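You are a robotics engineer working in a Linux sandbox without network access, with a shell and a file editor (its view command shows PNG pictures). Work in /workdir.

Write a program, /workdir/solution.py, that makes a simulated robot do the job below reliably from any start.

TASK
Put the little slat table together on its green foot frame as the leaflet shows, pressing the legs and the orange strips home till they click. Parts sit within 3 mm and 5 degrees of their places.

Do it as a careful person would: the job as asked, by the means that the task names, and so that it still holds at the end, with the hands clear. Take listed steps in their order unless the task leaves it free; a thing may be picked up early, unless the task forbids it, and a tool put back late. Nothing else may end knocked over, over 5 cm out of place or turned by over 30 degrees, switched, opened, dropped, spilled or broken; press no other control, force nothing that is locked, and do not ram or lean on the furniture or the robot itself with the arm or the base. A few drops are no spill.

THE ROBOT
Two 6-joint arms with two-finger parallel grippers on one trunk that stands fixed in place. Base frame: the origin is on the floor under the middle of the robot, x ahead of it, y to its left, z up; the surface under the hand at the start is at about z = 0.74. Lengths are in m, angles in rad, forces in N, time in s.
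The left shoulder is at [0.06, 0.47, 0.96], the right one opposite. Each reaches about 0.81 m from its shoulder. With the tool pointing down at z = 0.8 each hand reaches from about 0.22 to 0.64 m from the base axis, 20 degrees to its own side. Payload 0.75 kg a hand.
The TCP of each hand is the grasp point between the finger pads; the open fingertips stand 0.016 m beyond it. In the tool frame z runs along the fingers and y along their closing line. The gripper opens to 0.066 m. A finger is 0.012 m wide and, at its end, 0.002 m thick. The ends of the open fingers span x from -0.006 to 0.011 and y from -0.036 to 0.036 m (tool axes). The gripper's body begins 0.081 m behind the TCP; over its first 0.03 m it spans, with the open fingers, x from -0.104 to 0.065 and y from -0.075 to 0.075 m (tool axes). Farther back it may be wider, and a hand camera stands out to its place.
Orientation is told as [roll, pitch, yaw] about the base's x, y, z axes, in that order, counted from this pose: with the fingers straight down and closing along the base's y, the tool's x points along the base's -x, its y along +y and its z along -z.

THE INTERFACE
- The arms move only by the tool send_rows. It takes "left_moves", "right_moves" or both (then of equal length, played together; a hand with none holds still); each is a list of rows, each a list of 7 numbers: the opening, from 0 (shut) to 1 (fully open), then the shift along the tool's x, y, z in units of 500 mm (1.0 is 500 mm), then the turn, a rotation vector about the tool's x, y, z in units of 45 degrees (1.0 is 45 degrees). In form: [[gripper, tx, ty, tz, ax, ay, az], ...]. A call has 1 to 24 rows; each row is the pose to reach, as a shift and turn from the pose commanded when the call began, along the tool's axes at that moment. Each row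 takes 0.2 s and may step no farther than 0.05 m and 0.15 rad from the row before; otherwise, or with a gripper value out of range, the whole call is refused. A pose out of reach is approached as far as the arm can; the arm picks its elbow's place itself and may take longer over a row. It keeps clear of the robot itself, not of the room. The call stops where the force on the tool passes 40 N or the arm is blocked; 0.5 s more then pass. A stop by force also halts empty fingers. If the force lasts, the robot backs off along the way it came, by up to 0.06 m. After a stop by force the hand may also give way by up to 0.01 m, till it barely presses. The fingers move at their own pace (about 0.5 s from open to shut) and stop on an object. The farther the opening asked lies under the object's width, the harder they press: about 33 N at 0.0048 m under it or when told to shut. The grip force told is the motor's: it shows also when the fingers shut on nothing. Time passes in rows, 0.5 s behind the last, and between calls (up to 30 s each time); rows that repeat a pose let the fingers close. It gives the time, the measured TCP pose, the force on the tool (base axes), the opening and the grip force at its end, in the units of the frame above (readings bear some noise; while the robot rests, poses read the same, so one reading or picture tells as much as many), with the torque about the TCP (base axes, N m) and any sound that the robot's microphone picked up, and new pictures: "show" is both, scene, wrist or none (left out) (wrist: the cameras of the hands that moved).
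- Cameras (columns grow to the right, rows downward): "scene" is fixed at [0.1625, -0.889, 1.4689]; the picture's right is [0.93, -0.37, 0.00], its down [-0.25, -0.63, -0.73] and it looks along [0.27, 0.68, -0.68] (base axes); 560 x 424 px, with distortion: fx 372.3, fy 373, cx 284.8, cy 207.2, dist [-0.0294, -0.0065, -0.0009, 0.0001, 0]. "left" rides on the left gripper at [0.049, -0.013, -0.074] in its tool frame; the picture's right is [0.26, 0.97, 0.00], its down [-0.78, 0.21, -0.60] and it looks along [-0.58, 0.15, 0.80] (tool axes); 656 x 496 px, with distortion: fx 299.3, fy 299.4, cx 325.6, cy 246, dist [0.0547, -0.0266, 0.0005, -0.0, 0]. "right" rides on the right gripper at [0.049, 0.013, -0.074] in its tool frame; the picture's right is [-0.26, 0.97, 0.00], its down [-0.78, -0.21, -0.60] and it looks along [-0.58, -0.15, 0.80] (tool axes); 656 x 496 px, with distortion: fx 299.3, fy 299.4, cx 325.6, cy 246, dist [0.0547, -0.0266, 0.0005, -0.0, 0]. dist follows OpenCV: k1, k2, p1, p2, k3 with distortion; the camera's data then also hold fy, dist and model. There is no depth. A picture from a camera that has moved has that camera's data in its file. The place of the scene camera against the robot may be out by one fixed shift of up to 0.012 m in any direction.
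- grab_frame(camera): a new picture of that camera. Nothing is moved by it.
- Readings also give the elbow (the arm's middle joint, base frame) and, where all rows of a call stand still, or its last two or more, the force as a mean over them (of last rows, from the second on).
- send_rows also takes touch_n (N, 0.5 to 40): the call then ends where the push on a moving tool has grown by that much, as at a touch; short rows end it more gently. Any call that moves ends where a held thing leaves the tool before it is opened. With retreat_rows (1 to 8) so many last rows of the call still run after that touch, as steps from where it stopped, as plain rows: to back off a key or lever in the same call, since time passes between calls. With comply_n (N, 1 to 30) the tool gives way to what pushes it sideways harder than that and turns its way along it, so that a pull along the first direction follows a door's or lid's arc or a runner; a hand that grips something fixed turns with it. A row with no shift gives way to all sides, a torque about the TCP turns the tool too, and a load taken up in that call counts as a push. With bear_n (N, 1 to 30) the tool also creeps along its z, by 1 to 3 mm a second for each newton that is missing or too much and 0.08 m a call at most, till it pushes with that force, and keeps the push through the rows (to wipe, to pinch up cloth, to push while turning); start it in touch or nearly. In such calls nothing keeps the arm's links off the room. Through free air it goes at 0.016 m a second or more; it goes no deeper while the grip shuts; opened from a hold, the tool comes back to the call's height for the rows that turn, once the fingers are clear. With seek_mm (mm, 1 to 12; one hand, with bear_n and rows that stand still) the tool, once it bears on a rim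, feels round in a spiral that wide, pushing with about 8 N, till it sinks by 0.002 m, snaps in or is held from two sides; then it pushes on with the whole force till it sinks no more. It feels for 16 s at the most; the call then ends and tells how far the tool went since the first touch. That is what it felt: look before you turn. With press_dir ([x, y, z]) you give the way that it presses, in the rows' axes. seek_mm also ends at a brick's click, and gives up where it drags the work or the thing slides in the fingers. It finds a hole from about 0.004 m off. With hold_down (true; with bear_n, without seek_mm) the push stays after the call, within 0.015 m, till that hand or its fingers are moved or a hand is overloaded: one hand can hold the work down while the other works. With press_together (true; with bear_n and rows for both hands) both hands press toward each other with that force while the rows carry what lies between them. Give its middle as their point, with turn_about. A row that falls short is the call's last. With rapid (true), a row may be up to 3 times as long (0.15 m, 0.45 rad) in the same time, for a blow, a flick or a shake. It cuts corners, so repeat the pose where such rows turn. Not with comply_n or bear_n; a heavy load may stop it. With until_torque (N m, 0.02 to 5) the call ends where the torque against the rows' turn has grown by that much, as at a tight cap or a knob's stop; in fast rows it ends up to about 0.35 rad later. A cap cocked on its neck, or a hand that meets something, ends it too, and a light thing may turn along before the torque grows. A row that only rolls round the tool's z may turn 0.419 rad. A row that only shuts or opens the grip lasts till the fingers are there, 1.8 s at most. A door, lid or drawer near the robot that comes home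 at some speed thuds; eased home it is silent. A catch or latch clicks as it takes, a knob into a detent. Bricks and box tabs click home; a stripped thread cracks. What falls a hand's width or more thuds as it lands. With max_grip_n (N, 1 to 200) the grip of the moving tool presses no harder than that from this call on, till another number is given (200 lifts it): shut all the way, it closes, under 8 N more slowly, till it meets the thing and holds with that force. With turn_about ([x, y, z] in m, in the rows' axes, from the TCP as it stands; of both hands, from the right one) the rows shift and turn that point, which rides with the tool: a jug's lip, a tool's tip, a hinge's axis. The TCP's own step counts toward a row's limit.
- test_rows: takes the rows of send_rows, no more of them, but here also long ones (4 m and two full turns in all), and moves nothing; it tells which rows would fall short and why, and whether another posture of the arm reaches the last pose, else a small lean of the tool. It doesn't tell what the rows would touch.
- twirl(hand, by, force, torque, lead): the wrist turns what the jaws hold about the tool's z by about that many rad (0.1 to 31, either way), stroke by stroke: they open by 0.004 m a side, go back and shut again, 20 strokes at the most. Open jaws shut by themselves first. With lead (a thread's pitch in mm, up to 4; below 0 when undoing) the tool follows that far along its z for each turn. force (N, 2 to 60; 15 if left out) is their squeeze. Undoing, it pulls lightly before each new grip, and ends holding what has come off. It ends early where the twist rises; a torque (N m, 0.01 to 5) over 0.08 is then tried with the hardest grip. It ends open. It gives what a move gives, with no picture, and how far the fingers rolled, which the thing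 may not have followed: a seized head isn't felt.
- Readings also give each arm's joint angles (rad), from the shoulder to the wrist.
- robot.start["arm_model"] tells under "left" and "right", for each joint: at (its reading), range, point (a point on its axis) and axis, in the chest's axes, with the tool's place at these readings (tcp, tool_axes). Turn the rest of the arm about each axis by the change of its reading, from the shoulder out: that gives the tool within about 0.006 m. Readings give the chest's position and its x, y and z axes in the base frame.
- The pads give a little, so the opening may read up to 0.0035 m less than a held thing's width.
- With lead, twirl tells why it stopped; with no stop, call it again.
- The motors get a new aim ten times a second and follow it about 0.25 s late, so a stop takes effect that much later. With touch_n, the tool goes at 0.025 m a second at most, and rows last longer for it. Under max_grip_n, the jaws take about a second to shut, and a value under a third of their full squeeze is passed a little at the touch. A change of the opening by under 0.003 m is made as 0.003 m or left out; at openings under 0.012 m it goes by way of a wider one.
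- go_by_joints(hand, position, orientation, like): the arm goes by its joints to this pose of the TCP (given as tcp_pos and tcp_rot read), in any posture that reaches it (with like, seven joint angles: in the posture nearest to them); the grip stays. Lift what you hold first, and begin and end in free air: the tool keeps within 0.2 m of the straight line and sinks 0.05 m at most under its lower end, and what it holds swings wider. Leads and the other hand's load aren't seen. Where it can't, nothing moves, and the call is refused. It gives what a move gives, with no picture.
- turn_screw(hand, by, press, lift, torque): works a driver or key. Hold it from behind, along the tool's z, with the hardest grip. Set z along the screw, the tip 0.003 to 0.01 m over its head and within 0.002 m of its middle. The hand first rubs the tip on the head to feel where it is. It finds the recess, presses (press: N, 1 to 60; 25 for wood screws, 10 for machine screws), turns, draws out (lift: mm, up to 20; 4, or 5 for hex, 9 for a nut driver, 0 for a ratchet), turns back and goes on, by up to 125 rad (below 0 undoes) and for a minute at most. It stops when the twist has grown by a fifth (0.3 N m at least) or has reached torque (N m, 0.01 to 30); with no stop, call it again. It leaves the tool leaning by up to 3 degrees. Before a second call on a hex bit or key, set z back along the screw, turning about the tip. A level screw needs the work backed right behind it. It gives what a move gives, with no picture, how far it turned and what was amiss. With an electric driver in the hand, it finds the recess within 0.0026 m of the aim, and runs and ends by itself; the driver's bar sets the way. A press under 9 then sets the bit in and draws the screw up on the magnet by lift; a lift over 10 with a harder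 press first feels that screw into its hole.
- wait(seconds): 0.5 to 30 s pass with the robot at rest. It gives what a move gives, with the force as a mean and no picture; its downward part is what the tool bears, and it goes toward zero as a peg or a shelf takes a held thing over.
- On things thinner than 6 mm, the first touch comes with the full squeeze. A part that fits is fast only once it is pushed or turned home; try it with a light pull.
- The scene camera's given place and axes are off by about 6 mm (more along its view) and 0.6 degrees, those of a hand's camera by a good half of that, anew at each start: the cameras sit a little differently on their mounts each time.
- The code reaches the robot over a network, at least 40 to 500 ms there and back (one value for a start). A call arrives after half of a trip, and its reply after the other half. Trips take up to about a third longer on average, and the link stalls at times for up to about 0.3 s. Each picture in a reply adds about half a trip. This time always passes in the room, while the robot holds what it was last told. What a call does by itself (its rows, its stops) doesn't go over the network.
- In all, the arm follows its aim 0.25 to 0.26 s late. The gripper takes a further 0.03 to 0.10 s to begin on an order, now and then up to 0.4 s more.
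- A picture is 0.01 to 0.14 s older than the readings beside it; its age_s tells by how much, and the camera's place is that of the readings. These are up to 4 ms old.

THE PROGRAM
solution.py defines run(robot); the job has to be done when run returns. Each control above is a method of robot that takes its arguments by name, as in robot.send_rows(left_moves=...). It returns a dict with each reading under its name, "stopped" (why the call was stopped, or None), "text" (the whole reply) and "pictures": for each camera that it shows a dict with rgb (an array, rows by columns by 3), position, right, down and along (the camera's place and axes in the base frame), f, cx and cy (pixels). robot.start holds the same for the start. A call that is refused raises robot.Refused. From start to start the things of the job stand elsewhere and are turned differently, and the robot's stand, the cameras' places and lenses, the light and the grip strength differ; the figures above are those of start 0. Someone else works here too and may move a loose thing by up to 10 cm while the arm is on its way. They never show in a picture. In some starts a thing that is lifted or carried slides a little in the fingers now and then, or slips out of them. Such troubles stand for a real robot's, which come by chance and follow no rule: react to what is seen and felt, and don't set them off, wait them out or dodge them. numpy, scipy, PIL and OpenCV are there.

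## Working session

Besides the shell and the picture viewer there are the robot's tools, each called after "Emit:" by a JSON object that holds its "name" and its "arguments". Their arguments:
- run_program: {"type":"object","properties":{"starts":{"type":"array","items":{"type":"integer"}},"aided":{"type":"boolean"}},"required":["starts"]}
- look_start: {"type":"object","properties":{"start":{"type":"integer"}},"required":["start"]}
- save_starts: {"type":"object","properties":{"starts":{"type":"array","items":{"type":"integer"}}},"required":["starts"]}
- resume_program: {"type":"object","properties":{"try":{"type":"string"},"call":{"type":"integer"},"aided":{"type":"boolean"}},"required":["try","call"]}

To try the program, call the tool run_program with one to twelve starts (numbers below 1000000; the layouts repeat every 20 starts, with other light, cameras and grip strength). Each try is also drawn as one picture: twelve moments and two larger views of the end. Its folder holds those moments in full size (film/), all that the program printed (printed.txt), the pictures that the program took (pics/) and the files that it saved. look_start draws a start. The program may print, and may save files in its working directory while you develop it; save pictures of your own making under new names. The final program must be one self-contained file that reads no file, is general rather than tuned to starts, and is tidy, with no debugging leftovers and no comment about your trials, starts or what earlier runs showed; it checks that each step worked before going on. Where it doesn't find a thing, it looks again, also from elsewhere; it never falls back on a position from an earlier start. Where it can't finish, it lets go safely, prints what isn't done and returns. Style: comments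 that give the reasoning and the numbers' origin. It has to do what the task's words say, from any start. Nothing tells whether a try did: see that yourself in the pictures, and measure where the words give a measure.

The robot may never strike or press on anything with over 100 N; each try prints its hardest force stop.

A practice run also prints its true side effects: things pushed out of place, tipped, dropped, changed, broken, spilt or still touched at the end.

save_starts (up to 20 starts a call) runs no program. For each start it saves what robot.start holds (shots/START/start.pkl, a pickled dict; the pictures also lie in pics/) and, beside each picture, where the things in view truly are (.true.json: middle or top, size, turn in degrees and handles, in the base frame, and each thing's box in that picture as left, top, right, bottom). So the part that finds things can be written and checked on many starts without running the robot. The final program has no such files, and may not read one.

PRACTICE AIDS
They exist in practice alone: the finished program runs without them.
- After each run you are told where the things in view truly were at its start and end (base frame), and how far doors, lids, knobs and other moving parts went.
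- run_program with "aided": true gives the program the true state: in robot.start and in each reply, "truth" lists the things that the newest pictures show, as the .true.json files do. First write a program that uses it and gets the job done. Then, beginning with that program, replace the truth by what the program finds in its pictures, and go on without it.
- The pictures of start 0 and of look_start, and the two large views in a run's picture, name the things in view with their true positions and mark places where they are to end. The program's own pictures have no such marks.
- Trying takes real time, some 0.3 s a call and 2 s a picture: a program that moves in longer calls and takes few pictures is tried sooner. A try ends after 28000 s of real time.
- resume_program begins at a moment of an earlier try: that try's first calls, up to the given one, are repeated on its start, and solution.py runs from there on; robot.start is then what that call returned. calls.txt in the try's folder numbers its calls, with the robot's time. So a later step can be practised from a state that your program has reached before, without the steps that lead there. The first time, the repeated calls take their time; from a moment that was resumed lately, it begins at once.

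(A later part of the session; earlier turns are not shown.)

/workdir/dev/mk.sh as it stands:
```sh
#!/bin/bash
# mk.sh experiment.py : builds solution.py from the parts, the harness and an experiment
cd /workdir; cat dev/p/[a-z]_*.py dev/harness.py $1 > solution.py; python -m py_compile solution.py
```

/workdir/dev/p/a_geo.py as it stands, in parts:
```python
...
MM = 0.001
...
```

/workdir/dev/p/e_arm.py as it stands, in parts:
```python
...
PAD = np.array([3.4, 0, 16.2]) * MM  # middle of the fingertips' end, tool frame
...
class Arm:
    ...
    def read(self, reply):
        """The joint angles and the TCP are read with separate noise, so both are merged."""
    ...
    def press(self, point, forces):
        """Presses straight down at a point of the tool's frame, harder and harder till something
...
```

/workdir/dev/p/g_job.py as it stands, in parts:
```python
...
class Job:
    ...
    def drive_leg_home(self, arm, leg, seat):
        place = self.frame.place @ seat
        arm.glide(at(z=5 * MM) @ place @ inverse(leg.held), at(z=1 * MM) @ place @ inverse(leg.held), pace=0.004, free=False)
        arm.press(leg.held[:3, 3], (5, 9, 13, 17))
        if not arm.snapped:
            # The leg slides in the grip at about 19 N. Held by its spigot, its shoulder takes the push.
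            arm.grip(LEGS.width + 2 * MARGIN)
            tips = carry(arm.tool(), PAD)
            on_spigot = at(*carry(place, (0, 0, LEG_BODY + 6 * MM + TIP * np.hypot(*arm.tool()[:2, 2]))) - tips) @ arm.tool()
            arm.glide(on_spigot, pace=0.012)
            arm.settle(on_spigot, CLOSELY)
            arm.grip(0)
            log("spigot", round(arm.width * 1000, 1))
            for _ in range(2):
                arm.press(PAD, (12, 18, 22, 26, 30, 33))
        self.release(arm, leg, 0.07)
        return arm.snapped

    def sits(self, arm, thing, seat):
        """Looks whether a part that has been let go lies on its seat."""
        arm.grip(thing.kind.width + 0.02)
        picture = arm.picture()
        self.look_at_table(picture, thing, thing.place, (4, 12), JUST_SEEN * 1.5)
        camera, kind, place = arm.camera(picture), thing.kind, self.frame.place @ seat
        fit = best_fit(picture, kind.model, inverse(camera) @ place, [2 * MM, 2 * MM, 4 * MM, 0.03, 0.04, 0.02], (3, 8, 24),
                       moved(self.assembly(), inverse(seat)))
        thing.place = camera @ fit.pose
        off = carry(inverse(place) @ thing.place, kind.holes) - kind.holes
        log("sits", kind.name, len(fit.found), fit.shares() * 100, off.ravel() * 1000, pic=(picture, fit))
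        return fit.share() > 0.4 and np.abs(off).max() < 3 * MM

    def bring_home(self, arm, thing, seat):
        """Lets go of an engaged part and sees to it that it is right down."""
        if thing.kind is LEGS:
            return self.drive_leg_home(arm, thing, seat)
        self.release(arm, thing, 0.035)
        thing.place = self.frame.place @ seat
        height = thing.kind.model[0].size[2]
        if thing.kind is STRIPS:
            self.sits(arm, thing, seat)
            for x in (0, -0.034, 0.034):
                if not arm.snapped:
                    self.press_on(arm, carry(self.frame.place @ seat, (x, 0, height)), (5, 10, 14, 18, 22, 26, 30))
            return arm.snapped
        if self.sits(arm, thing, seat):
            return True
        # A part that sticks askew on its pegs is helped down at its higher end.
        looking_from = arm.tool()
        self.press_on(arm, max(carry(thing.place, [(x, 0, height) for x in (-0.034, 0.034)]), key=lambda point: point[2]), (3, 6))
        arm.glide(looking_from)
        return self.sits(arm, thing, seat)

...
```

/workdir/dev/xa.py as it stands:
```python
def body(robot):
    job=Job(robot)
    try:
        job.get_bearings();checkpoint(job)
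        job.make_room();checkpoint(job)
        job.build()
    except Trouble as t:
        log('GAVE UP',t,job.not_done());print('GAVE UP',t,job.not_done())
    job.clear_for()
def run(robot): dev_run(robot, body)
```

```bash
cd /workdir/dev; python - <<'E'
def sub(f,a,b,n=1):
    s=open('p/'+f).read(); assert s.count(a)==1,(f,a,s.count(a)); open('p/'+f,'w').write(s.replace(a,b))
sub('g_job.py','''            for _ in range(2):
                arm.press(PAD, (12, 18, 22, 26, 30, 33))
''','''            for _ in range(2):
                if not arm.snapped:
                    arm.press(PAD, (12, 18, 22, 26, 30, 33))
''')
sub('g_job.py','''    def sits(self, arm, thing, seat):
        """Looks whether a part that has been let go lies on its seat."""
''','''    def sits(self, arm, thing, seat, proud=3 * MM):
        """Looks whether a part that has been let go lies on its seat, and no more than `proud` above it."""
''')
sub('g_job.py','np.abs(off).max() < 3 * MM\n','(np.abs(off) < [3 * MM, 3 * MM, proud]).all()\n')
sub('g_job.py','''            self.sits(arm, thing, seat)
            for x in''','''            if not self.sits(arm, thing, seat, 8 * MM):
                return False
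            for x in''')
E
./mk.sh dev/xa.py; (python t_plan.py 0 > /tmp/tp0 2>&1 & python t_plan.py 1 > /tmp/tp1 2>&1; wait); cat /tmp/tp0 /tmp/tp1 | cut -c1-220
```

```text
0 130 ['strip->[410.0 -385.0] r', 'foot frame->[380.0 -74.0] r'] 0.6r 0.3r 0.3r 0.4r 0.2r 1.2r 1.2l 0.5l 0.4l 0.4l 0.3l 1.9l 0.7r 1.1r 15s
2 130 ['foot frame->[440.0 -2.0] l'] 2.6r 1.7r 0.4r 0.3r 1.4r 0.5r 1.0l 0.6l 0.5l 0.6l 0.4l 1.2l 2.2r 0.7r 12s
4 120 ['foot frame->[488.0 -86.0] r'] 1.7r 1.0r 0.5r 0.4r 0.2r 3.2r 2.2l 1.8l 1.6l 1.5l 2.6l 3.9l 0.9r 0.7r 7s
6 110 ['foot frame->[344.0 -74.0] r'] 0.7r 0.1r 0.3r 0.1r 1.6r 1.6r 1.1l 0.5l 0.4l 0.4l 0.3l 1.6l 0.8r 0.4r 10s
8 160 ['foot frame->[368.0 22.0] r'] 2.0r 1.2r 0.3r 0.2r 0.6r 0.7r 1.2l 0.6l 0.4l 0.4l 0.3l 1.2l 1.1r 0.3r 22s
10 140 ['foot frame->[452.0 22.0] l'] 3.2r 3.0r 0.5r 0.4r 0.6r 1.2r 0.9l 1.0l 0.2l 0.2l 0.1l 2.8l 1.2r 1.3r 8s
12 150 ['foot frame->[416.0 10.0] l'] 2.3r 1.7r 0.3r 0.2r 0.5r 0.4r 1.3l 0.3l 0.4l 0.5l 0.3l 0.6l 1.1r 0.5r 13s
14 170 ['strip->[380.0 -175.0] r', 'foot frame->[332.0 46.0] l'] 2.3r 1.3r 0.3r 0.3r 0.4r 1.4r 1.0l 0.5l 0.4l 0.5l 0.3l 0.4l 0.9r 0.5r 15s
16 110 ['rail->[440.0 -385.0] r', 'foot frame->[332.0 -62.0] r'] 0.6r 0.3r 0.3r 0.6r 0.3r 0.5r 1.2l 0.7l 0.4l 0.5l 0.4l 2.0l 0.9r 3.1r 10s
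Traceback (most recent call last):
  File "/workdir/dev/t_plan.py", line 20, in <module>
    try: job.make_room();job.build()
                         ~~~~~~~~~^^
  File "/workdir/dev/p/g_job.py", line 461, in build
    self.mount(kind, seat)
    ~~~~~~~~~~^^^^^^^^^^^^
  File "/workdir/dev/t_plan.py", line 15, in mount
    w=job.choose_hold(job.of_kind(kind),frame.place@seat,kind is not S.LEGS)
  File "/workdir/dev/p/g_job.py", line 252, in choose_hold
    log("HOLD", things[0].kind.name, round(best[0], 1), *((best[1][0].side, untwist(best[1][2] @ inverse(pose(FINGERS_DOWN)))[[0, 4]] * 1000) if best[1] else ()))
                ~~~~~~^^^
IndexError: list index out of range
1 150 ['rail->[410.0 -265.0] r', 'foot frame->[392.0 22.0] l'] 2.0r 1.6r 0.7r 1.4r 0.4r 0.3r 1.1l 0.4l 0.3l 0.3l 0.4l 0.2l 1.1r 0.9r 11s
3 150 ['foot frame->[368.0 -2.0] l'] 1.3r 1.1r 0.2r 0.3r 0.5r 1.9r 1.2l 0.4l 0.3l 0.4l 0.3l 0.6l 1.4r 1.2r 11s
5 150 ['foot frame->[344.0 -2.0] r'] 1.0r 1.0r 0.2r 0.2r 0.7r 2.5r 1.1l 0.7l 0.3l 0.4l 0.2l 1.3l 0.8r 1.2r 13s
7 120 ['strip->[515.0 -550.0] r', 'foot frame->[380.0 -98.0] r'] 0.6r 0.3r 0.2r 0.1r 0.5r 1.4r 1.3l 1.0l 0.8l 0.6l 0.8l 1.5l 0.7r 0.9r 13s
9 160 ['foot frame->[344.0 22.0] l'] 1.6r 1.2r 0.2r 0.2r 1.2r 1.3r 1.7l 1.0l 0.9l 0.8l 1.0l 2.9l 1.0r 1.1r 10s
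11 150 ['strip->[470.0 -220.0] r', 'foot frame->[476.0 -2.0] l'] 3.8r 2.2r 0.7r 0.9r 0.9r 0.5r 1.3l 0.3l 0.5l 0.4l 0.2l 0.5l 1.2r 0.4r 7s
13 110 ['foot frame->[332.0 -50.0] r'] 0.8r 0.4r 0.2r 0.1r 1.2r 1.1r 1.2l 0.7l 0.6l 0.4l 0.8l 1.4l 2.1r 1.8r 13s
15 130 ['foot frame->[428.0 -2.0] l'] 2.5r 1.6r 0.4r 0.1r 0.8r 1.5r 1.2l 0.8l 0.6l 0.5l 1.0l 2.7l 2.0r 1.4r 9s
17 140 ['foot frame->[392.0 -38.0] r'] 1.0r 0.8r 0.2r 0.2r 1.0r 1.2r 1.3l 0.4l 0.5l 0.5l 0.3l 1.0l 0.8r 1.4r 13s
19 160 ['foot frame->[344.0 58.0] l'] 2.5r 1.8r 0.3r 0.3r 0.9r 2.1r 1.2l 0.9l 0.8l 0.7l 0.9l 1.3l 1.7r 0.7r 11s
```

Emit:
{"name": "run_program", "arguments": {"starts": [302,303,305,306,307,308,309,311,312,314,315,316], "aided": true}}

```text
start 302: the program ran to its end; ended at 719 s after 578 calls; force stops 0; side effects: none; picture: runs/020_start302/film.png
truly, at the start (base frame, m): foot frame middle [0.472, -0.014, 0.757], turned 94.0 degrees; pegged rail middle [0.393, -0.429, 0.754], turned -98.0 degrees; pegged rail middle [0.363, -0.327, 0.754], turned -93.0 degrees; dark slat middle [0.37, 0.381, 0.756], turned 6.0 degrees; pale slat middle [0.365, 0.431, 0.756], turned 6.0 degrees; pale slat middle [0.375, 0.331, 0.756], turned 6.0 degrees; pale slat middle [0.38, 0.281, 0.756], turned 6.0 degrees; pale slat middle [0.39, 0.182, 0.756], turned 6.0 degrees; dark slat middle [0.385, 0.232, 0.756], turned 6.0 degrees; table leg middle [0.566, -0.174, 0.797], turned -94.0 degrees; table leg middle [0.563, -0.224, 0.797], turned -94.0 degrees; table leg middle [0.559, -0.274, 0.797], turned -94.0 degrees; table leg middle [0.555, -0.323, 0.797], turned -94.0 degrees; keeper strip middle [0.291, -0.143, 0.746], turned 160.0 degrees; keeper strip middle [0.338, -0.376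, 0.746], turned -89.0 degrees; slat rest middle [0.377, 0.306, 0.746], turned -84.0 degrees
truly, at the end (base frame, m): foot frame middle [0.447, -0.019, 0.757], turned 130.0 degrees; pegged rail middle [0.385, 0.053, 0.856], turned -50.0 degrees; pegged rail middle [0.508, -0.091, 0.856], turned -50.0 degrees; dark slat middle [0.512, 0.035, 0.861], turned -50.0 degrees; pale slat middle [0.459, -0.007, 0.861], turned -50.0 degrees; pale slat middle [0.432, -0.03, 0.861], turned -50.0 degrees; pale slat middle [0.407, -0.051, 0.861], turned -50.0 degrees; pale slat middle [0.486, 0.014, 0.861], turned -50.0 degrees; dark slat middle [0.381, -0.073, 0.861], turned -50.0 degrees; table leg middle [0.457, -0.135, 0.803], turned -94.0 degrees; keeper strip middle [0.385, 0.053, 0.871], turned 130.0 degrees; keeper strip middle [0.508, -0.091, 0.871], turned -50.0 degrees; slat rest middle [0.377, 0.306, 0.746], turned -84.0 degrees; leg holder middle [0.559, -0.249, 0.753], turned -94.0 degrees

start 303: the program ran to its end; ended at 809 s after 621 calls; force stops 0; side effects: none; picture: runs/020_start303/film.png
truly, at the start (base frame, m): foot frame middle [0.454, 0.027, 0.757], turned 174.0 degrees; pegged rail middle [0.285, -0.188, 0.754], turned -81.0 degrees; pegged rail middle [0.333, -0.308, 0.754], turned -91.0 degrees; dark slat middle [0.396, 0.396, 0.756], turned -19.0 degrees; pale slat middle [0.412, 0.443, 0.756], turned -19.0 degrees; pale slat middle [0.38, 0.349, 0.756], turned -19.0 degrees; pale slat middle [0.364, 0.301, 0.756], turned -19.0 degrees; pale slat middle [0.332, 0.206, 0.756], turned -19.0 degrees; dark slat middle [0.348, 0.254, 0.756], turned -19.0 degrees; table leg middle [0.512, -0.155, 0.797], turned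 -97.0 degrees; table leg middle [0.505, -0.205, 0.797], turned -97.0 degrees; table leg middle [0.499, -0.254, 0.797], turned -97.0 degrees; table leg middle [0.493, -0.304, 0.797], turned -97.0 degrees; keeper strip middle [0.301, -0.265, 0.746], turned -91.0 degrees; keeper strip middle [0.318, -0.391, 0.746], turned -115.0 degrees; leg holder middle [0.502, -0.229, 0.753], turned -97.0 degrees
truly, at the end (base frame, m): foot frame middle [0.363, -0.005, 0.757], turned 150.0 degrees; pegged rail middle [0.281, 0.042, 0.856], turned -30.0 degrees; pegged rail middle [0.445, -0.054, 0.856], turned -30.0 degrees; dark slat middle [0.321, -0.079, 0.861], turned -30.0 degrees; pale slat middle [0.337, -0.05, 0.861], turned -30.0 degrees; pale slat middle [0.355, -0.021, 0.861], turned -30.0 degrees; pale slat middle [0.371, 0.009, 0.861], turned -30.0 degrees; pale slat middle [0.388, 0.039, 0.861], turned -30.0 degrees; dark slat middle [0.406, 0.069, 0.861], turned -30.0 degrees; table leg middle [0.315, 0.101, 0.803], turned -76.0 degrees; table leg middle [0.479, 0.006, 0.803], turned -103.0 degrees; keeper strip middle [0.281, 0.042, 0.871], turned -30.0 degrees; keeper strip middle [0.445, -0.054, 0.871], turned -30.0 degrees; slat rest middle [0.372, 0.325, 0.746], turned -109.0 degrees; leg holder middle [0.502, -0.23, 0.753], turned -98.0 degrees

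start 305: the program ran to its end; ended at 736 s after 543 calls; force stops 0; side effects: none; picture: runs/020_start305/film.png
truly, at the start (base frame, m): foot frame middle [0.325, -0.043, 0.757], turned 1.0 degrees; pegged rail middle [0.278, -0.187, 0.754], turned -99.0 degrees; pegged rail middle [0.31, -0.354, 0.754], turned -88.0 degrees; dark slat middle [0.406, 0.377, 0.756], turned 1.0 degrees; pale slat middle [0.406, 0.427, 0.756], turned 1.0 degrees; pale slat middle [0.407, 0.327, 0.756], turned 1.0 degrees; pale slat middle [0.408, 0.277, 0.756], turned 1.0 degrees; pale slat middle [0.409, 0.177, 0.756], turned 1.0 degrees; dark slat middle [0.408, 0.227, 0.756], turned 1.0 degrees; table leg middle [0.496, -0.215, 0.797], turned -88.0 degrees; table leg middle [0.497, -0.265, 0.797], turned -88.0 degrees; table leg middle [0.499, -0.315, 0.797], turned -88.0 degrees; table leg middle [0.5, -0.365, 0.797], turned -88.0 degrees; keeper strip middle [0.305, -0.275, 0.746], turned -96.0 degrees; keeper strip middle [0.367, -0.495, 0.746], turned -75.0 degrees; leg holder middle [0.498, -0.29, 0.753], turned -88.0 degrees
truly, at the end (base frame, m): foot frame middle [0.34, -0.003, 0.757], turned -30.0 degrees; pegged rail middle [0.258, 0.045, 0.856], turned -30.0 degrees; pegged rail middle [0.422, -0.05, 0.856], turned -30.0 degrees; dark slat middle [0.298, -0.076, 0.861], turned -30.0 degrees; pale slat middle [0.313, -0.046, 0.861], turned -30.0 degrees; pale slat middle [0.348, 0.012, 0.861], turned -30.0 degrees; pale slat middle [0.332, -0.017, 0.861], turned -30.0 degrees; pale slat middle [0.366, 0.041, 0.861], turned 150.0 degrees; dark slat middle [0.383, 0.071, 0.861], turned -30.0 degrees; table leg middle [0.456, 0.008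, 0.803], turned -48.0 degrees; table leg middle [0.292, 0.104, 0.803], turned -59.0 degrees; keeper strip middle [0.258, 0.045, 0.871], turned 150.0 degrees; keeper strip middle [0.422, -0.05, 0.871], turned -30.0 degrees; slat rest middle [0.407, 0.302, 0.746], turned -89.0 degrees; leg holder middle [0.497, -0.291, 0.753], turned -87.0 degrees

start 306: the program ran to its end; ended at 655 s after 516 calls; force stops 0; side effects: none; picture: runs/020_start306/film.png
truly, at the start (base frame, m): foot frame middle [0.417, -0.085, 0.757], turned -1.0 degrees; pegged rail middle [0.278, -0.288, 0.754], turned -102.0 degrees; pegged rail middle [0.289, -0.481, 0.754], turned -88.0 degrees; dark slat middle [0.417, 0.329, 0.756], turned -7.0 degrees; pale slat middle [0.423, 0.378, 0.756], turned -7.0 degrees; pale slat middle [0.411, 0.279, 0.756], turned -7.0 degrees; pale slat middle [0.405, 0.229, 0.756], turned -7.0 degrees; pale slat middle [0.393, 0.13, 0.756], turned -7.0 degrees; dark slat middle [0.399, 0.18, 0.756], turned -7.0 degrees; table leg middle [0.505, -0.248, 0.797], turned -76.0 degrees; table leg middle [0.517, -0.296, 0.797], turned -76.0 degrees; table leg middle [0.529, -0.345, 0.797], turned -76.0 degrees; table leg middle [0.542, -0.393, 0.797], turned -76.0 degrees; keeper strip middle [0.338, -0.377, 0.746], turned -71.0 degrees; keeper strip middle [0.411, -0.552, 0.746], turned -90.0 degrees; slat rest middle [0.408, 0.254, 0.746], turned -97.0 degrees
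truly, at the end (base frame, m): foot frame middle [0.344, -0.076, 0.757], turned 109.0 degrees; pegged rail middle [0.313, 0.014, 0.856], turned 109.0 degrees; pegged rail middle [0.376, -0.165, 0.856], turned -71.0 degrees; dark slat middle [0.263, -0.103, 0.861], turned -70.0 degrees; pale slat middle [0.393, -0.06, 0.861], turned -71.0 degrees; pale slat middle [0.328, -0.081, 0.861], turned -71.0 degrees; pale slat middle [0.361, -0.071, 0.861], turned -71.0 degrees; pale slat middle [0.296, -0.092, 0.861], turned -71.0 degrees; dark slat middle [0.425, -0.049, 0.861], turned -71.0 degrees; table leg middle [0.311, -0.188, 0.803], turned -59.0 degrees; table leg middle [0.249, -0.008, 0.803], turned -41.0 degrees; table leg middle [0.44, -0.143, 0.803], turned -60.0 degrees; keeper strip middle [0.376, -0.165, 0.871], turned -71.0 degrees; keeper strip middle [0.313, 0.014, 0.871], turned -71.0 degrees; slat rest middle [0.408, 0.254, 0.746], turned -97.0 degrees; leg holder middle [0.52, -0.321, 0.753], turned -75.0 degrees

start 307: the program ran to its end; ended at 214 s after 93 calls; force stops 0; side effects: none; picture: runs/020_start307/film.png
truly, at the start (base frame, m): foot frame middle [0.435, -0.07, 0.757], turned -90.0 degrees; pegged rail middle [0.347, -0.526, 0.754], turned -44.0 degrees; pegged rail middle [0.325, -0.307, 0.754], turned -122.0 degrees; dark slat middle [0.417, 0.287, 0.756], turned -8.0 degrees; pale slat middle [0.425, 0.336, 0.756], turned -8.0 degrees; pale slat middle [0.41, 0.237, 0.756], turned -8.0 degrees; pale slat middle [0.403, 0.188, 0.756], turned -8.0 degrees; pale slat middle [0.389, 0.089, 0.756], turned -8.0 degrees; dark slat middle [0.396, 0.138, 0.756], turned -8.0 degrees; table leg middle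 [0.528, -0.287, 0.797], turned -93.0 degrees; table leg middle [0.525, -0.337, 0.797], turned -93.0 degrees; table leg middle [0.522, -0.387, 0.797], turned -93.0 degrees; table leg middle [0.519, -0.437, 0.797], turned -93.0 degrees; keeper strip middle [0.518, -0.209, 0.746], turned 90.0 degrees; keeper strip middle [0.64, -0.429, 0.746], turned -151.0 degrees; slat rest middle [0.407, 0.213, 0.746], turned -98.0 degrees
truly, at the end (base frame, m): foot frame middle [0.435, -0.07, 0.757], turned -90.0 degrees; pegged rail middle [0.347, -0.526, 0.754], turned -44.0 degrees; pegged rail middle [0.325, -0.307, 0.754], turned -122.0 degrees; dark slat middle [0.417, 0.287, 0.756], turned -8.0 degrees; pale slat middle [0.425, 0.336, 0.756], turned -8.0 degrees; pale slat middle [0.41, 0.237, 0.756], turned -8.0 degrees; pale slat middle [0.403, 0.188, 0.756], turned -8.0 degrees; pale slat middle [0.389, 0.089, 0.756], turned -8.0 degrees; dark slat middle [0.396, 0.138, 0.756], turned -8.0 degrees; table leg middle [0.528, -0.287, 0.797], turned -93.0 degrees; table leg middle [0.525, -0.337, 0.797], turned -93.0 degrees; table leg middle [0.522, -0.387, 0.797], turned -93.0 degrees; table leg middle [0.519, -0.437, 0.797], turned -93.0 degrees; keeper strip middle [0.518, -0.209, 0.746], turned 90.0 degrees; keeper strip middle [0.64, -0.429, 0.746], turned -151.0 degrees; leg holder middle [0.524, -0.362, 0.753], turned -93.0 degrees
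GAVE UP not all parts of the kit are to be seen 4 x leg, 2 x rail, 2 x dark slat, 4 x pale slat, 2 x strip

start 308: the program ran to its end; ended at 177 s after 76 calls; force stops 0; side effects: none; picture: runs/020_start308/film.png
truly, at the start (base frame, m): foot frame middle [0.518, 0.019, 0.757], turned -105.0 degrees; pegged rail middle [0.329, -0.157, 0.754], turned -80.0 degrees; pegged rail middle [0.369, -0.278, 0.754], turned -95.0 degrees; dark slat middle [0.401, 0.4, 0.756], turned 11.0 degrees; pale slat middle [0.392, 0.45, 0.756], turned 11.0 degrees; pale slat middle [0.411, 0.351, 0.756], turned 11.0 degrees; pale slat middle [0.42, 0.302, 0.756], turned 11.0 degrees; pale slat middle [0.439, 0.204, 0.756], turned 11.0 degrees; dark slat middle [0.43, 0.253, 0.756], turned 11.0 degrees; table leg middle [0.563, -0.187, 0.797], turned -97.0 degrees; table leg middle [0.557, -0.237, 0.797], turned -97.0 degrees; table leg middle [0.55, -0.286, 0.797], turned -97.0 degrees; table leg middle [0.544, -0.336, 0.797], turned -97.0 degrees; keeper strip middle [0.39, -0.443, 0.746], turned 82.0 degrees; keeper strip middle [0.377, -0.366, 0.746], turned -92.0 degrees; slat rest middle [0.416, 0.327, 0.746], turned -79.0 degrees
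truly, at the end (base frame, m): foot frame middle [0.431, 0.027, 0.757], turned -95.0 degrees; pegged rail middle [0.329, -0.157, 0.754], turned -80.0 degrees; pegged rail middle [0.369, -0.278, 0.754], turned -95.0 degrees; dark slat middle [0.401, 0.4, 0.756], turned 11.0 degrees; pale slat middle [0.392, 0.45, 0.756], turned 11.0 degrees; pale slat middle [0.411, 0.351, 0.756], turned 11.0 degrees; pale slat middle [0.42, 0.302, 0.756], turned 11.0 degrees; pale slat middle [0.439, 0.204, 0.756], turned 11.0 degrees; dark slat middle [0.43, 0.253, 0.756], turned 11.0 degrees; table leg middle [0.563, -0.187, 0.797], turned -97.0 degrees; table leg middle [0.557, -0.237, 0.797], turned -97.0 degrees; table leg middle [0.55, -0.286, 0.797], turned -97.0 degrees; table leg middle [0.544, -0.336, 0.797], turned -97.0 degrees; keeper strip middle [0.39, -0.443, 0.746], turned 82.0 degrees; keeper strip middle [0.377, -0.366, 0.746], turned -92.0 degrees; slat rest middle [0.416, 0.327, 0.746], turned -79.0 degrees
GAVE UP the foot frame is not where it was 4 x leg, 2 x rail, 2 x dark slat, 4 x pale slat, 2 x strip

start 309: the program ran to its end; ended at 685 s after 536 calls; force stops 0; side effects: none; picture: runs/020_start309/film.png
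truly, at the start (base frame, m): foot frame middle [0.376, 0.03, 0.757], turned -114.0 degrees; pegged rail middle [0.291, -0.159, 0.754], turned -85.0 degrees; pegged rail middle [0.293, -0.26, 0.754], turned -90.0 degrees; dark slat middle [0.324, 0.408, 0.756], turned -1.0 degrees; pale slat middle [0.325, 0.458, 0.756], turned -1.0 degrees; pale slat middle [0.323, 0.358, 0.756], turned -1.0 degrees; pale slat middle [0.322, 0.308, 0.756], turned -1.0 degrees; pale slat middle [0.321, 0.208, 0.756], turned -1.0 degrees; dark slat middle [0.322, 0.258, 0.756], turned -1.0 degrees; table leg middle [0.476, -0.16, 0.797], turned -91.0 degrees; table leg middle [0.475, -0.21, 0.797], turned -91.0 degrees; table leg middle [0.474, -0.26, 0.797], turned -91.0 degrees; table leg middle [0.474, -0.31, 0.797], turned -91.0 degrees; keeper strip middle [0.291, -0.217, 0.746], turned -94.0 degrees; keeper strip middle [0.377, -0.42, 0.746], turned -107.0 degrees; slat rest middle [0.323, 0.333, 0.746], turned -91.0 degrees
truly, at the end (base frame, m): foot frame middle [0.377, 0.011, 0.757], turned -29.0 degrees; pegged rail middle [0.46, -0.036, 0.856], turned 151.0 degrees; pegged rail middle [0.294, 0.057, 0.856], turned 151.0 degrees; dark slat middle [0.42, 0.085, 0.861], turned -29.0 degrees; pale slat middle [0.369, -0.005, 0.861], turned -29.0 degrees; pale slat middle [0.352, -0.033, 0.861], turned -29.0 degrees; pale slat middle [0.385, 0.026, 0.861], turned 151.0 degrees; pale slat middle [0.403, 0.055, 0.861], turned -29.0 degrees; dark slat middle [0.335, -0.063, 0.861], turned -30.0 degrees; table leg middle [0.493, 0.024, 0.803], turned -31.0 degrees; table leg middle [0.328, 0.117, 0.803], turned -16.0 degrees; table leg middle [0.426, -0.095, 0.803],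 turned -89.0 degrees; keeper strip middle [0.28, -0.146, 0.746], turned -97.0 degrees; keeper strip middle [0.46, -0.036, 0.871], turned -30.0 degrees; slat rest middle [0.323, 0.333, 0.746], turned -91.0 degrees; leg holder middle [0.477, -0.233, 0.753], turned -90.0 degrees
GAVE UP the strip cannot be brought within reach 1 x strip

start 311: the program ran to its end; ended at 691 s after 528 calls; force stops 0; side effects: none; picture: runs/020_start311/film.png
truly, at the start (base frame, m): foot frame middle [0.501, 0.023, 0.757], turned 97.0 degrees; pegged rail middle [0.414, -0.173, 0.754], turned 89.0 degrees; pegged rail middle [0.424, -0.29, 0.754], turned -108.0 degrees; dark slat middle [0.569, 0.429, 0.756], turned -3.0 degrees; pale slat middle [0.571, 0.479, 0.756], turned -3.0 degrees; pale slat middle [0.566, 0.379, 0.756], turned -3.0 degrees; pale slat middle [0.563, 0.329, 0.756], turned -3.0 degrees; pale slat middle [0.558, 0.229, 0.756], turned -3.0 degrees; dark slat middle [0.56, 0.279, 0.756], turned -3.0 degrees; table leg middle [0.611, -0.184, 0.797], turned -86.0 degrees; table leg middle [0.614, -0.234, 0.797], turned -86.0 degrees; table leg middle [0.617, -0.284, 0.797], turned -86.0 degrees; table leg middle [0.62, -0.333, 0.797], turned -86.0 degrees; keeper strip middle [0.451, -0.123, 0.746], turned -89.0 degrees; keeper strip middle [0.445, -0.393, 0.746], turned 83.0 degrees; slat rest middle [0.564, 0.354, 0.746], turned -93.0 degrees
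truly, at the end (base frame, m): foot frame middle [0.472, -0.005, 0.757], turned 150.0 degrees; pegged rail middle [0.554, -0.054, 0.856], turned 150.0 degrees; pegged rail middle [0.39, 0.043, 0.856], turned -30.0 degrees; dark slat middle [0.516, 0.068, 0.861], turned -31.0 degrees; pale slat middle [0.447, -0.049, 0.861], turned -30.0 degrees; pale slat middle [0.48, 0.009, 0.861], turned -30.0 degrees; pale slat middle [0.464, -0.02, 0.861], turned -30.0 degrees; pale slat middle [0.497, 0.039, 0.861], turned -30.0 degrees; dark slat middle [0.429, -0.078, 0.861], turned -30.0 degrees; table leg middle [0.356, -0.016, 0.803], turned -62.0 degrees; table leg middle [0.52, -0.112, 0.803], turned -92.0 degrees; table leg middle [0.424, 0.101, 0.803], turned -83.0 degrees; table leg middle [0.588, 0.006, 0.803], turned -104.0 degrees; keeper strip middle [0.554, -0.054, 0.871], turned -30.0 degrees; keeper strip middle [0.39, 0.043, 0.871], turned 150.0 degrees; slat rest middle [0.564, 0.354, 0.746], turned -93.0 degrees

start 312: the program ran to its end; ended at 701 s after 509 calls; force stops 0; side effects: none; picture: runs/020_start312/film.png
truly, at the start (base frame, m): foot frame middle [0.492, 0.028, 0.757], turned -63.0 degrees; pegged rail middle [0.358, -0.154, 0.754], turned -90.0 degrees; pegged rail middle [0.371, -0.259, 0.754], turned -87.0 degrees; dark slat middle [0.4, 0.417, 0.756], turned -7.0 degrees; pale slat middle [0.406, 0.467, 0.756], turned -7.0 degrees; pale slat middle [0.394, 0.367, 0.756], turned -7.0 degrees; pale slat middle [0.388, 0.318, 0.756], turned -7.0 degrees; pale slat middle [0.376, 0.219, 0.756], turned -7.0 degrees; dark slat middle [0.382, 0.268, 0.756], turned -7.0 degrees; table leg middle [0.559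, -0.2, 0.797], turned -97.0 degrees; table leg middle [0.553, -0.249, 0.797], turned -97.0 degrees; table leg middle [0.547, -0.299, 0.797], turned -97.0 degrees; table leg middle [0.541, -0.349, 0.797], turned -97.0 degrees; keeper strip middle [0.335, -0.199, 0.746], turned -88.0 degrees; keeper strip middle [0.428, -0.405, 0.746], turned -20.0 degrees; slat rest middle [0.391, 0.343, 0.746], turned -97.0 degrees
truly, at the end (base frame, m): foot frame middle [0.402, 0.014, 0.757], turned -31.0 degrees; pegged rail middle [0.483, -0.036, 0.856], turned -31.0 degrees; pegged rail middle [0.32, 0.061, 0.856], turned -31.0 degrees; dark slat middle [0.357, -0.061, 0.861], turned -31.0 degrees; pale slat middle [0.377, -0.031, 0.861], turned -31.0 degrees; pale slat middle [0.411, 0.027, 0.861], turned -31.0 degrees; pale slat middle [0.393, -0.001, 0.861], turned -31.0 degrees; pale slat middle [0.429, 0.056, 0.861], turned -31.0 degrees; dark slat middle [0.446, 0.086, 0.861], turned -31.0 degrees; table leg middle [0.518, 0.023, 0.803], turned -44.0 degrees; table leg middle [0.355, 0.121, 0.803], turned -16.0 degrees; keeper strip middle [0.32, 0.061, 0.871], turned -31.0 degrees; keeper strip middle [0.483, -0.036, 0.871], turned -31.0 degrees; slat rest middle [0.391, 0.343, 0.746], turned -97.0 degrees; leg holder middle [0.547, -0.276, 0.753], turned -96.0 degrees

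start 314: the program ran to its end; ended at 724 s after 579 calls; force stops 0; side effects: none; picture: runs/020_start314/film.png
truly, at the start (base frame, m): foot frame middle [0.472, 0.079, 0.757], turned -11.0 degrees; pegged rail middle [0.304, -0.129, 0.754], turned -70.0 degrees; pegged rail middle [0.575, -0.349, 0.754], turned -83.0 degrees; dark slat middle [0.391, 0.464, 0.756], turned 3.0 degrees; pale slat middle [0.389, 0.514, 0.756], turned 3.0 degrees; pale slat middle [0.393, 0.415, 0.756], turned 3.0 degrees; pale slat middle [0.396, 0.365, 0.756], turned 3.0 degrees; pale slat middle [0.401, 0.265, 0.756], turned 3.0 degrees; dark slat middle [0.398, 0.315, 0.756], turned 3.0 degrees; table leg middle [0.508, -0.104, 0.797], turned -106.0 degrees; table leg middle [0.494, -0.153, 0.797], turned -106.0 degrees; table leg middle [0.481, -0.201, 0.797], turned -106.0 degrees; table leg middle [0.467, -0.249, 0.797], turned -106.0 degrees; keeper strip middle [0.278, 0.113, 0.746], turned 18.0 degrees; keeper strip middle [0.334, -0.349, 0.746], turned 66.0 degrees; leg holder middle [0.487, -0.177, 0.753], turned -106.0 degrees
truly, at the end (base frame, m): foot frame middle [0.332, 0.038, 0.757], turned -10.0 degrees; pegged rail middle [0.239, 0.054, 0.856], turned -10.0 degrees; pegged rail middle [0.425, 0.021, 0.856], turned -10.0 degrees; dark slat middle [0.347, 0.121, 0.861], turned -10.0 degrees; pale slat middle [0.323, -0.013, 0.861], turned -10.0 degrees; pale slat middle [0.341, 0.088, 0.861], turned -10.0 degrees; pale slat middle [0.334, 0.054, 0.861], turned -10.0 degrees; pale slat middle [0.329, 0.02, 0.861], turned -10.0 degrees; dark slat middle [0.316, -0.046, 0.861], turned -10.0 degrees; table leg middle [0.438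, 0.088, 0.803], turned -53.0 degrees; table leg middle [0.251, 0.122, 0.803], turned -58.0 degrees; keeper strip middle [0.425, 0.021, 0.871], turned -10.0 degrees; keeper strip middle [0.239, 0.054, 0.871], turned 169.0 degrees; slat rest middle [0.395, 0.389, 0.746], turned -87.0 degrees; leg holder middle [0.486, -0.177, 0.753], turned -104.0 degrees

start 315: the program ran to its end; ended at 196 s after 101 calls; force stops 0; side effects: none; picture: runs/020_start315/film.png
truly, at the start (base frame, m): foot frame middle [0.456, -0.009, 0.757], turned -177.0 degrees; pegged rail middle [0.245, -0.081, 0.754], turned 37.0 degrees; pegged rail middle [0.557, -0.321, 0.754], turned -3.0 degrees; dark slat middle [0.341, 0.371, 0.756], turned 13.0 degrees; pale slat middle [0.329, 0.42, 0.756], turned 13.0 degrees; pale slat middle [0.352, 0.322, 0.756], turned 13.0 degrees; pale slat middle [0.363, 0.273, 0.756], turned 13.0 degrees; pale slat middle [0.385, 0.176, 0.756], turned 13.0 degrees; dark slat middle [0.374, 0.225, 0.756], turned 13.0 degrees; table leg middle [0.488, -0.181, 0.797], turned -88.0 degrees; table leg middle [0.489, -0.231, 0.797], turned -88.0 degrees; table leg middle [0.49, -0.281, 0.797], turned -88.0 degrees; table leg middle [0.492, -0.331, 0.797], turned -88.0 degrees; keeper strip middle [0.323, -0.221, 0.746], turned -83.0 degrees; keeper strip middle [0.281, -0.384, 0.746], turned -113.0 degrees; slat rest middle [0.357, 0.298, 0.746], turned -77.0 degrees
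truly, at the end (base frame, m): foot frame middle [0.43, 0.0, 0.757], turned 131.0 degrees; pegged rail middle [0.245, -0.081, 0.754], turned 37.0 degrees; pegged rail middle [0.557, -0.32, 0.754], turned -3.0 degrees; dark slat middle [0.341, 0.371, 0.756], turned 13.0 degrees; pale slat middle [0.329, 0.42, 0.756], turned 13.0 degrees; pale slat middle [0.352, 0.322, 0.756], turned 13.0 degrees; pale slat middle [0.363, 0.273, 0.756], turned 13.0 degrees; pale slat middle [0.385, 0.176, 0.756], turned 13.0 degrees; dark slat middle [0.374, 0.225, 0.756], turned 13.0 degrees; table leg middle [0.524, -0.215, 0.748], turned 2.0 degrees; table leg middle [0.489, -0.231, 0.797], turned -88.0 degrees; table leg middle [0.49, -0.281, 0.797], turned -88.0 degrees; table leg middle [0.492, -0.331, 0.797], turned -88.0 degrees; keeper strip middle [0.323, -0.221, 0.746], turned -83.0 degrees; keeper strip middle [0.281, -0.384, 0.746], turned -113.0 degrees; leg holder middle [0.49, -0.256, 0.753], turned -88.0 degrees
 in rim
    return np.vstack(points)
           ~~~~~~~~~^^^^^^^^
    return _nx.concatenate(arrs, 0, dtype=dtype, casting=casting)
           ~~~~~~~~~~~~~~~^^^^^^^^^^^^^^^^^^^^^^^^^^^^^^^^^^^^^^^
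ValueError: need at least one array to concatenate

start 316: the program ran to its end; ended at 739 s after 599 calls; force stops 0; side effects: none; picture: runs/020_start316/film.png
truly, at the start (base frame, m): foot frame middle [0.303, -0.068, 0.757], turned 180.0 degrees; pegged rail middle [0.374, -0.213, 0.754], turned -90.0 degrees; pegged rail middle [0.337, -0.318, 0.754], turned -97.0 degrees; dark slat middle [0.365, 0.321, 0.756], turned -11.0 degrees; pale slat middle [0.374, 0.37, 0.756], turned -11.0 degrees; pale slat middle [0.356, 0.272, 0.756], turned -11.0 degrees; pale slat middle [0.346, 0.223, 0.756], turned -11.0 degrees; pale slat middle [0.328, 0.125, 0.756], turned -11.0 degrees; dark slat middle [0.337, 0.174, 0.756], turned -11.0 degrees; table leg middle [0.529, -0.129, 0.797], turned -87.0 degrees; table leg middle [0.532, -0.178, 0.797], turned -87.0 degrees; table leg middle [0.535, -0.228, 0.797], turned -87.0 degrees; table leg middle [0.537, -0.278, 0.797], turned -87.0 degrees; keeper strip middle [0.315, -0.265, 0.746], turned -91.0 degrees; keeper strip middle [0.401, -0.468, 0.746], turned -65.0 degrees; slat rest middle [0.351, 0.248, 0.746], turned -101.0 degrees
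truly, at the end (base frame, m): foot frame middle [0.334, -0.07, 0.757], turned -70.0 degrees; pegged rail middle [0.302, 0.02, 0.856], turned -70.0 degrees; pegged rail middle [0.366, -0.159, 0.856], turned -70.0 degrees; dark slat middle [0.415, -0.041, 0.861], turned -70.0 degrees; pale slat middle [0.382, -0.052, 0.861], turned -70.0 degrees; pale slat middle [0.351, -0.064, 0.861], turned -70.0 degrees; pale slat middle [0.319, -0.075, 0.861], turned -70.0 degrees; pale slat middle [0.286, -0.086, 0.861], turned -71.0 degrees; dark slat middle [0.253, -0.099, 0.861], turned -70.0 degrees; table leg middle [0.302, -0.182, 0.803], turned -87.0 degrees; table leg middle [0.43, -0.137, 0.803], turned -100.0 degrees; table leg middle [0.238, -0.003, 0.803], turned -41.0 degrees; keeper strip middle [0.366, -0.159, 0.871], turned 110.0 degrees; keeper strip middle [0.302, 0.02, 0.871], turned -71.0 degrees; slat rest middle [0.351, 0.248, 0.746], turned -101.0 degrees; leg holder middle [0.532, -0.204, 0.753], turned -86.0 degrees
```

```bash
cd /workdir/runs; grep -E "TROUBLE|STOPPED|again|pop|spot" 020_*/log.txt | sed 's/; the commanded pose is now the measured one//; s/020_start//; s/.log.txt//' | grep -v STOPPED | cut -c1-170; echo; cat 020_start307/log.txt | cut -c1-200
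```

```text
303:#498 TROUBLE the strip does not go onto its seat 
303:#549 TROUBLE the strip is not where it was 
303:#554 again strip [313.1 -179.9 738.3 16.6 -13.9 -13.0] [175]
305:#298 TROUBLE the left arm stopped: stopped in row 4 (left hand): the held thing left the tool 
305:#304 again dark slat [408.3 377.1 752.3 2.6 6.3 10.0] [076]
308:#39 TROUBLE the foot frame is not where it was 
308:#43 again foot frame [438.1 23.4 739.8 17.1 0.3 1470.4] [004]
308:#51 TROUBLE the foot frame is not where it was 
308:#55 again foot frame [439.1 23.0 737.9 -3.2 4.5 1464.8] [009]
308:#61 TROUBLE the foot frame is not where it was 
308:#65 again foot frame [439.1 23.4 737.7 -4.6 -1.1 1466.9] [014]
308:#71 TROUBLE the foot frame is not where it was 
308:#75 again foot frame [438.2 23.3 738.0 -2.9 -3.0 1467.0] [019]
309:#195 TROUBLE the leg is not where it was 
309:#199 again leg holder [474.2 -238.0 739.6 1.1 6.9 1555.3] [041]
309:#361 TROUBLE the left arm stopped: stopped in row 6 (left hand): the held thing left the tool 
309:#367 again pale slat [306.1 296.9 754.2 -23.9 5.5 40.9] [099]
309:#530 TROUBLE the strip is not where it was 
309:#535 again strip [279.4 -148.1 739.6 -21.7 -33.5 3010.3] [158]
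311:#37 spot 42 1.1 [470.0 -220.0] 
311:#236 TROUBLE the rail is not where it was 
311:#240 again rail [361.3 -281.1 739.6 -6.2 -17.9 2828.1] [059]
312:#91 TROUBLE the leg is not where it was 
312:#97 again leg holder [551.9 -267.2 740.9 -1.4 0.2 1471.5] [018]
314:#37 spot 296 1.8 [380.0 -175.0] 
315:#78 TROUBLE the table is not where it was 
315:#87 again foot frame [438.6 -2.6 739.4 14.7 2.3 2288.5] [017]
315:#89 TROUBLE the leg is not where it was 
315:#95 again leg holder [497.8 -259.3 740.5 0.9 9.1 1600.1] [021]
315:#97 TROUBLE the leg is not where it was 
315:#101 again leg holder [768.7 -81.0 738.3 -7.8 25.0 316.3] [024]
315:    self.shift(thing, lambda: choose_spot(self.arms, thing, seats, self.obstacles(thing), later, self.ground))
315:    self.shift(thing, lambda: choose_spot(self.arms, thing, seats, self.obstacles(thing), later, self.ground))
315:  File "solution.py", line 1061, in choose_spot
315:    spots = np.array([*ground.free(kind.model, spots), *(ground.slots if kind.level == REST_TOP else ())]).reshape(-1, 4, 4)
316:#35 spot 102 0.5 [440.0 -385.0] 
316:#48 TROUBLE the right arm stopped: stopped in row 1 (right hand): the held thing left the tool 
316:#54 again rail [371.1 -210.0 739.9 2.9 -3.5 -4.0] [006]
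316:#54 spot 102 0.5 [440.0 -385.0] 
316:#82 TROUBLE the right arm stopped: stopped in row 10 (right hand): the held thing left the tool 
316:#88 again foot frame [333.1 -63.3 738.6 10.6 1.5 1919.7] [015]
316:#97 TROUBLE the right arm stopped: stopped in row 4 (right hand): the held thing left the tool 
316:#103 again foot frame [329.7 -68.7 738.3 15.1 -4.0 1920.2] [020]

#35 top [001]
#35 search rail 0.92 [343.0 -531.0] 46 4 
#35 search rail 0.85 [322.0 -312.0] 148 4 
#35 search strip 0.79 [514.0 -216.0] 0 8 
#35 search strip 0.5 [412.0 339.0] 170 2 
#35 search leg holder 0.67 [523.0 -369.0] 86 5 
#35 search pale slat 0.75 [409.0 183.0] 172 4 
#35 search pale slat 0.73 [394.0 84.0] 172 5 
#35 search pale slat 0.58 [415.0 231.0] 172 4 
#35 search pale slat 0.11 [778.0 -165.0] 54 0 
#35 search pale slat 0.04 [649.0 678.0] 46 0 
#35 search pale slat 0.0 [145.0 -303.0] 96 0 
#35 search dark slat 0.66 [421.0 282.0] 172 4 
#35 search dark slat 0.61 [400.0 132.0] 172 5 
#35 off [1.0 2.4 10.0] [array([0.3, -3.5, 5.3, -22.7, -25.7, -44.6, -0.3, -0.2, -0.3, -2.9, 2.3, -0.4, -5.4, -1.5, 0.3]), array([20.3, -5.7, 4.8, -91.2, -3.7, 11.2, -0.4, -0.1, -1.1, -0.8, -0.5, 0.1, 
#52 top [002]
#52 search pale slat 0.16 [550.0 663.0] 2 0 
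#52 search pale slat 0.06 [778.0 120.0] 76 0 
#52 search pale slat 0.04 [157.0 -651.0] 70 0 
#52 off [1.0 2.4 10.0] [array([0.1, -3.5, 5.3, -22.7, -25.7, -44.6, -0.3, -0.2, -0.3, -2.9, 2.2, -0.4, -5.4, -1.5, 0.3]), array([20.1, -5.7, 4.8, -91.2, -3.7, 11.3, -0.4, -0.1, -1.1, -0.7, -0.5, 0.1, 
#92 top [003]
#92 search pale slat 0.2 [661.0 669.0] 34 0 
#92 search pale slat 0.19 [763.0 -129.0] 66 0 
#92 search pale slat 0.02 [160.0 -708.0] 152 0 
#92 off [1.0 2.4 10.0] [array([0.1, -3.5, 5.3, -22.7, -25.7, -44.6, -0.3, -0.2, -0.3, -2.9, 2.2, -0.4, -5.4, -1.5, 0.3]), array([20.1, -5.7, 4.8, -91.2, -3.7, 11.3, -0.4, -0.1, -1.1, -0.7, -0.5, 0.1, 
#92 GAVE UP not all parts of the kit are to be seen 4 x leg, 2 x rail, 2 x dark slat, 4 x pale slat, 2 x strip 
#93 END 274 
```

```bash
cd /workdir/runs; grep -v -E "nudge|search" 020_start308/log.txt | cut -c1-200; echo; grep -v -E "nudge|search" 020_start315/log.txt | cut -c1-200 | head -60
```

```text
#35 top [001]
#35 off [0.8 1.7 21.4] [array([-3.4, 0.7, 0.2, -17.9, -11.4, 27.2, -0.4, 0.3, -0.5, -0.2, -0.2, 0.3, 1.1, -0.1, 0.7]), array([-2.2, -8.6, 4.2, -26.8, -66.3, 52.2, -0.0, 0.1, -0.5, 4.4, -1.1, 0.5, -1.1
#35 CHECKPOINT 
#35 site 1199 15.2 
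#35 SITE [525.1 14.1] 74.11999245234176 [368.0 10.0] 160.0 [] 
#35 HOLD foot frame 4.9 right [-25.2 -523.6] 
#39 look foot frame 154 [3.9 14.5] [0.8 -4.7 0.2 -0.1 -0.5 -18.7] [002]
#39 TROUBLE the foot frame is not where it was 
#43 top [003]
#43 again foot frame [438.1 23.4 739.8 17.1 0.3 1470.4] [004]
#43 HOLD foot frame 1.8 left [-0.9 -261.8] 
#47 look foot frame 145 [68.4 64.7] [-1.8 0.8 0.2 -1.0 -1.8 -0.4] [005]
#49 look foot frame 153 [68.9 59.3] [-0.9 -0.2 -0.8 -2.5 -1.1 1.3] [006]
#51 look foot frame 165 [67.3 60.0 0.0] [-0.5 0.3 0.0 -1.6 -1.4 -5.0] [007]
#51 TROUBLE the foot frame is not where it was 
#55 top [008]
#55 again foot frame [439.1 23.0 737.9 -3.2 4.5 1464.8] [009]
#55 HOLD foot frame 1.3 left [-0.9 -261.8] 
#57 look foot frame 148 [63.0 65.4] [-2.8 -0.4 -0.2 -1.6 -1.4 5.3] [010]
#59 look foot frame 154 [73.1 64.8] [-1.2 0.1 -0.0 -1.6 -1.7 -1.7] [011]
#61 look foot frame 165 [68.2 60.0 0.0] [0.2 0.3 -0.6 -1.2 -3.6 2.6] [012]
#61 TROUBLE the foot frame is not where it was 
#65 top [013]
#65 again foot frame [439.1 23.4 737.7 -4.6 -1.1 1466.9] [014]
#65 HOLD foot frame 1.3 left [-0.9 -261.8] 
#67 look foot frame 110 [73.4 64.0] [-3.2 -0.7 -0.0 -0.9 -1.3 2.3] [015]
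#69 look foot frame 154 [70.2 66.7] [-0.4 0.4 -0.2 -1.2 -1.9 -1.5] [016]
#71 look foot frame 163 [71.0 63.0 0.0] [0.2 0.1 -0.5 0.0 -3.1 2.8] [017]
#71 TROUBLE the foot frame is not where it was 
#75 top [018]
#75 again foot frame [438.2 23.3 738.0 -2.9 -3.0 1467.0] [019]
#75 GAVE UP the foot frame is not where it was 4 x leg, 2 x rail, 2 x dark slat, 4 x pale slat, 2 x strip 
#76 END 267 

#35 top [001]
#35 off [0.7 1.7 2.5] [array([2.1, 3.2, -4.0, -13.8, -1.2, -52.2, -0.2, 0.3, 0.2, 0.9, 0.1, -0.5, 6.6, -1.7, 0.7]), array([-22.0, 9.5, -17.2, 48.5, -70.5, -41.8, 0.1, -1.7, 0.7, -0.3, 2.6, -0.4, -6.6,
#35 CHECKPOINT 
#35 site 489 19.0 
#35 SITE [464.3 -11.2] 3.2446386934998954 [440.0 -2.0] 130.0 [] 
#35 HOLD foot frame 3.2 left [-23.8 -436.3] 
#37 look foot frame 177 [65.2 62.1 80.0] [1.3 -0.2 -0.3 -0.9 -1.5 -1.3] [002]
#39 look foot frame 188 [61.7 61.5 77.8] [-0.6 -0.2 -0.1 -0.2 -1.1 -0.3] [003]
#41 look foot frame 200 [67.2 53.6 77.8] [0.2 0.3 -0.4 0.3 -3.5 -0.1] [004]
#46 gripped 21.7 [-2.1 0.3 0.5 3.9 3.1 2.4] 
#49 in hand foot frame 121 [75.0 28.1] [0.4 0.6 -2.0 -8.4 70.2 -10.6] [005]
#51 laid [0.3 -0.8 0.5 -3.4 -1.1 -2.1] 
#53 CHECKPOINT 
#53 HOLD leg 3.2 right [-6.5 -610.9] 
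#57 look leg 78 [76.9 69.2 91.4] [0.6 1.8 1.5 2.8 -0.1 -0.0] [006]
#59 look leg 79 [76.9 64.3 94.8] [-0.6 -0.7 -0.5 -2.5 -0.1 0.0] [007]
#61 look leg 65 [62.5 79.3] [0.2 0.2 -0.7 -0.4 0.1 -0.0] [008]
#63 gripped 14.3 [0.6 0.2 -0.2 -3.5 -0.2 -1.4] 
#66 in hand leg 48 [37.5 78.0] [-0.4 -0.0 1.2 -2.0 -3.9 -0.0] [009]
#66 table 47 [50.0 32.0 68.8] [-1.7 -0.1 -0.2 -0.2 -0.5 8.6] [010]
#70 in hand leg 48 [50.0 80.5] [0.0 -0.0 0.1 1.6 2.9 -0.0] [011]
#70 table 46 [55.6 37.0 75.0] [-0.3 0.1 0.2 0.2 0.4 0.0] [012]
#73 hover [0.1 -0.2 -3.9 -1.8 -4.6 -3.9] 
#77 engaged [-1.7 0.1 1.3 0.0 1.5 -2.6] [-2.8 -4.0 3.0] 
#78 in hand leg 48 [62.5 82.9] [-0.0 -0.0 0.2 -0.6 11.8 -0.0] [013]
#78 table 44 [0.0 25.9 75.0] [-0.2 0.6 0.0 -0.1 0.3 -1.2] [014]
#78 TROUBLE the table is not where it was 
#80 in hand leg 47 [62.5 75.0] [0.3 -0.1 -0.1 4.1 -13.0 -0.0] [015]
#83 laid [-8.7 -4.4 -20.0 -15.1 30.2 -7.2] 
#87 top [016]
#87 again foot frame [438.6 -2.6 739.4 14.7 2.3 2288.5] [017]
#87 HOLD leg 2.6 right [-6.5 -610.9] 
#89 look leg 79 [0.0 7.1 37.9] [0.6 0.3 -0.0 0.6 -0.0 0.0] [018]
#89 TROUBLE the leg is not where it was 
#93 top [019]
#95 top [020]
#95 again leg holder [497.8 -259.3 740.5 0.9 9.1 1600.1] [021]
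#95 HOLD leg 2.6 right [-6.5 -610.9] 
#97 look leg 79 [0.0 0.0 46.6] [-0.5 0.2 0.0 -0.7 0.1 0.0] [022]
#97 TROUBLE the leg is not where it was 
#101 top [023]
#101 again leg holder [768.7 -81.0 738.3 -7.8 25.0 316.3] [024]
#101 HOLD leg inf 
#101 Traceback (most recent call last):
  File "solution.py", line 1614, in dev_run
    try: body(rec)
         ~~~~^^^^^
  File "solution.py", line 1635, in body
    job.build()
    ~~~~~~~~~^^
  File "solution.py", line 1543, in build
    self.mount(kind, seat)
    ~~~~~~~~~~^^^^^^^^^^^^
  File "solution.py", line 1517, in mount
    self.lay_aside(spare_parts[0], self.frame.place)
    ~~~~~~~~~~~~~~^^^^^^^^^^^^^^^^^^^^^^^^^^^^^^^^^^
  File "solution.py", line 1370, in lay_aside
    self.shift(thing, lambda: choose_spot(self.arms, thing, seats, self.obstacles(thing), later, self.ground))
    ~~~~~~~~~~^^^^^^^^^^^^^^^^^^^^^^^^^^^^^^^^^^^^^^^^^^^^^^^^^^^^^^^^^^^^^^^^^^^^^^^^^^^^^^^^^^^^^^^^^^^^^^^^
  File "solution.py", line 1352, in shift
```

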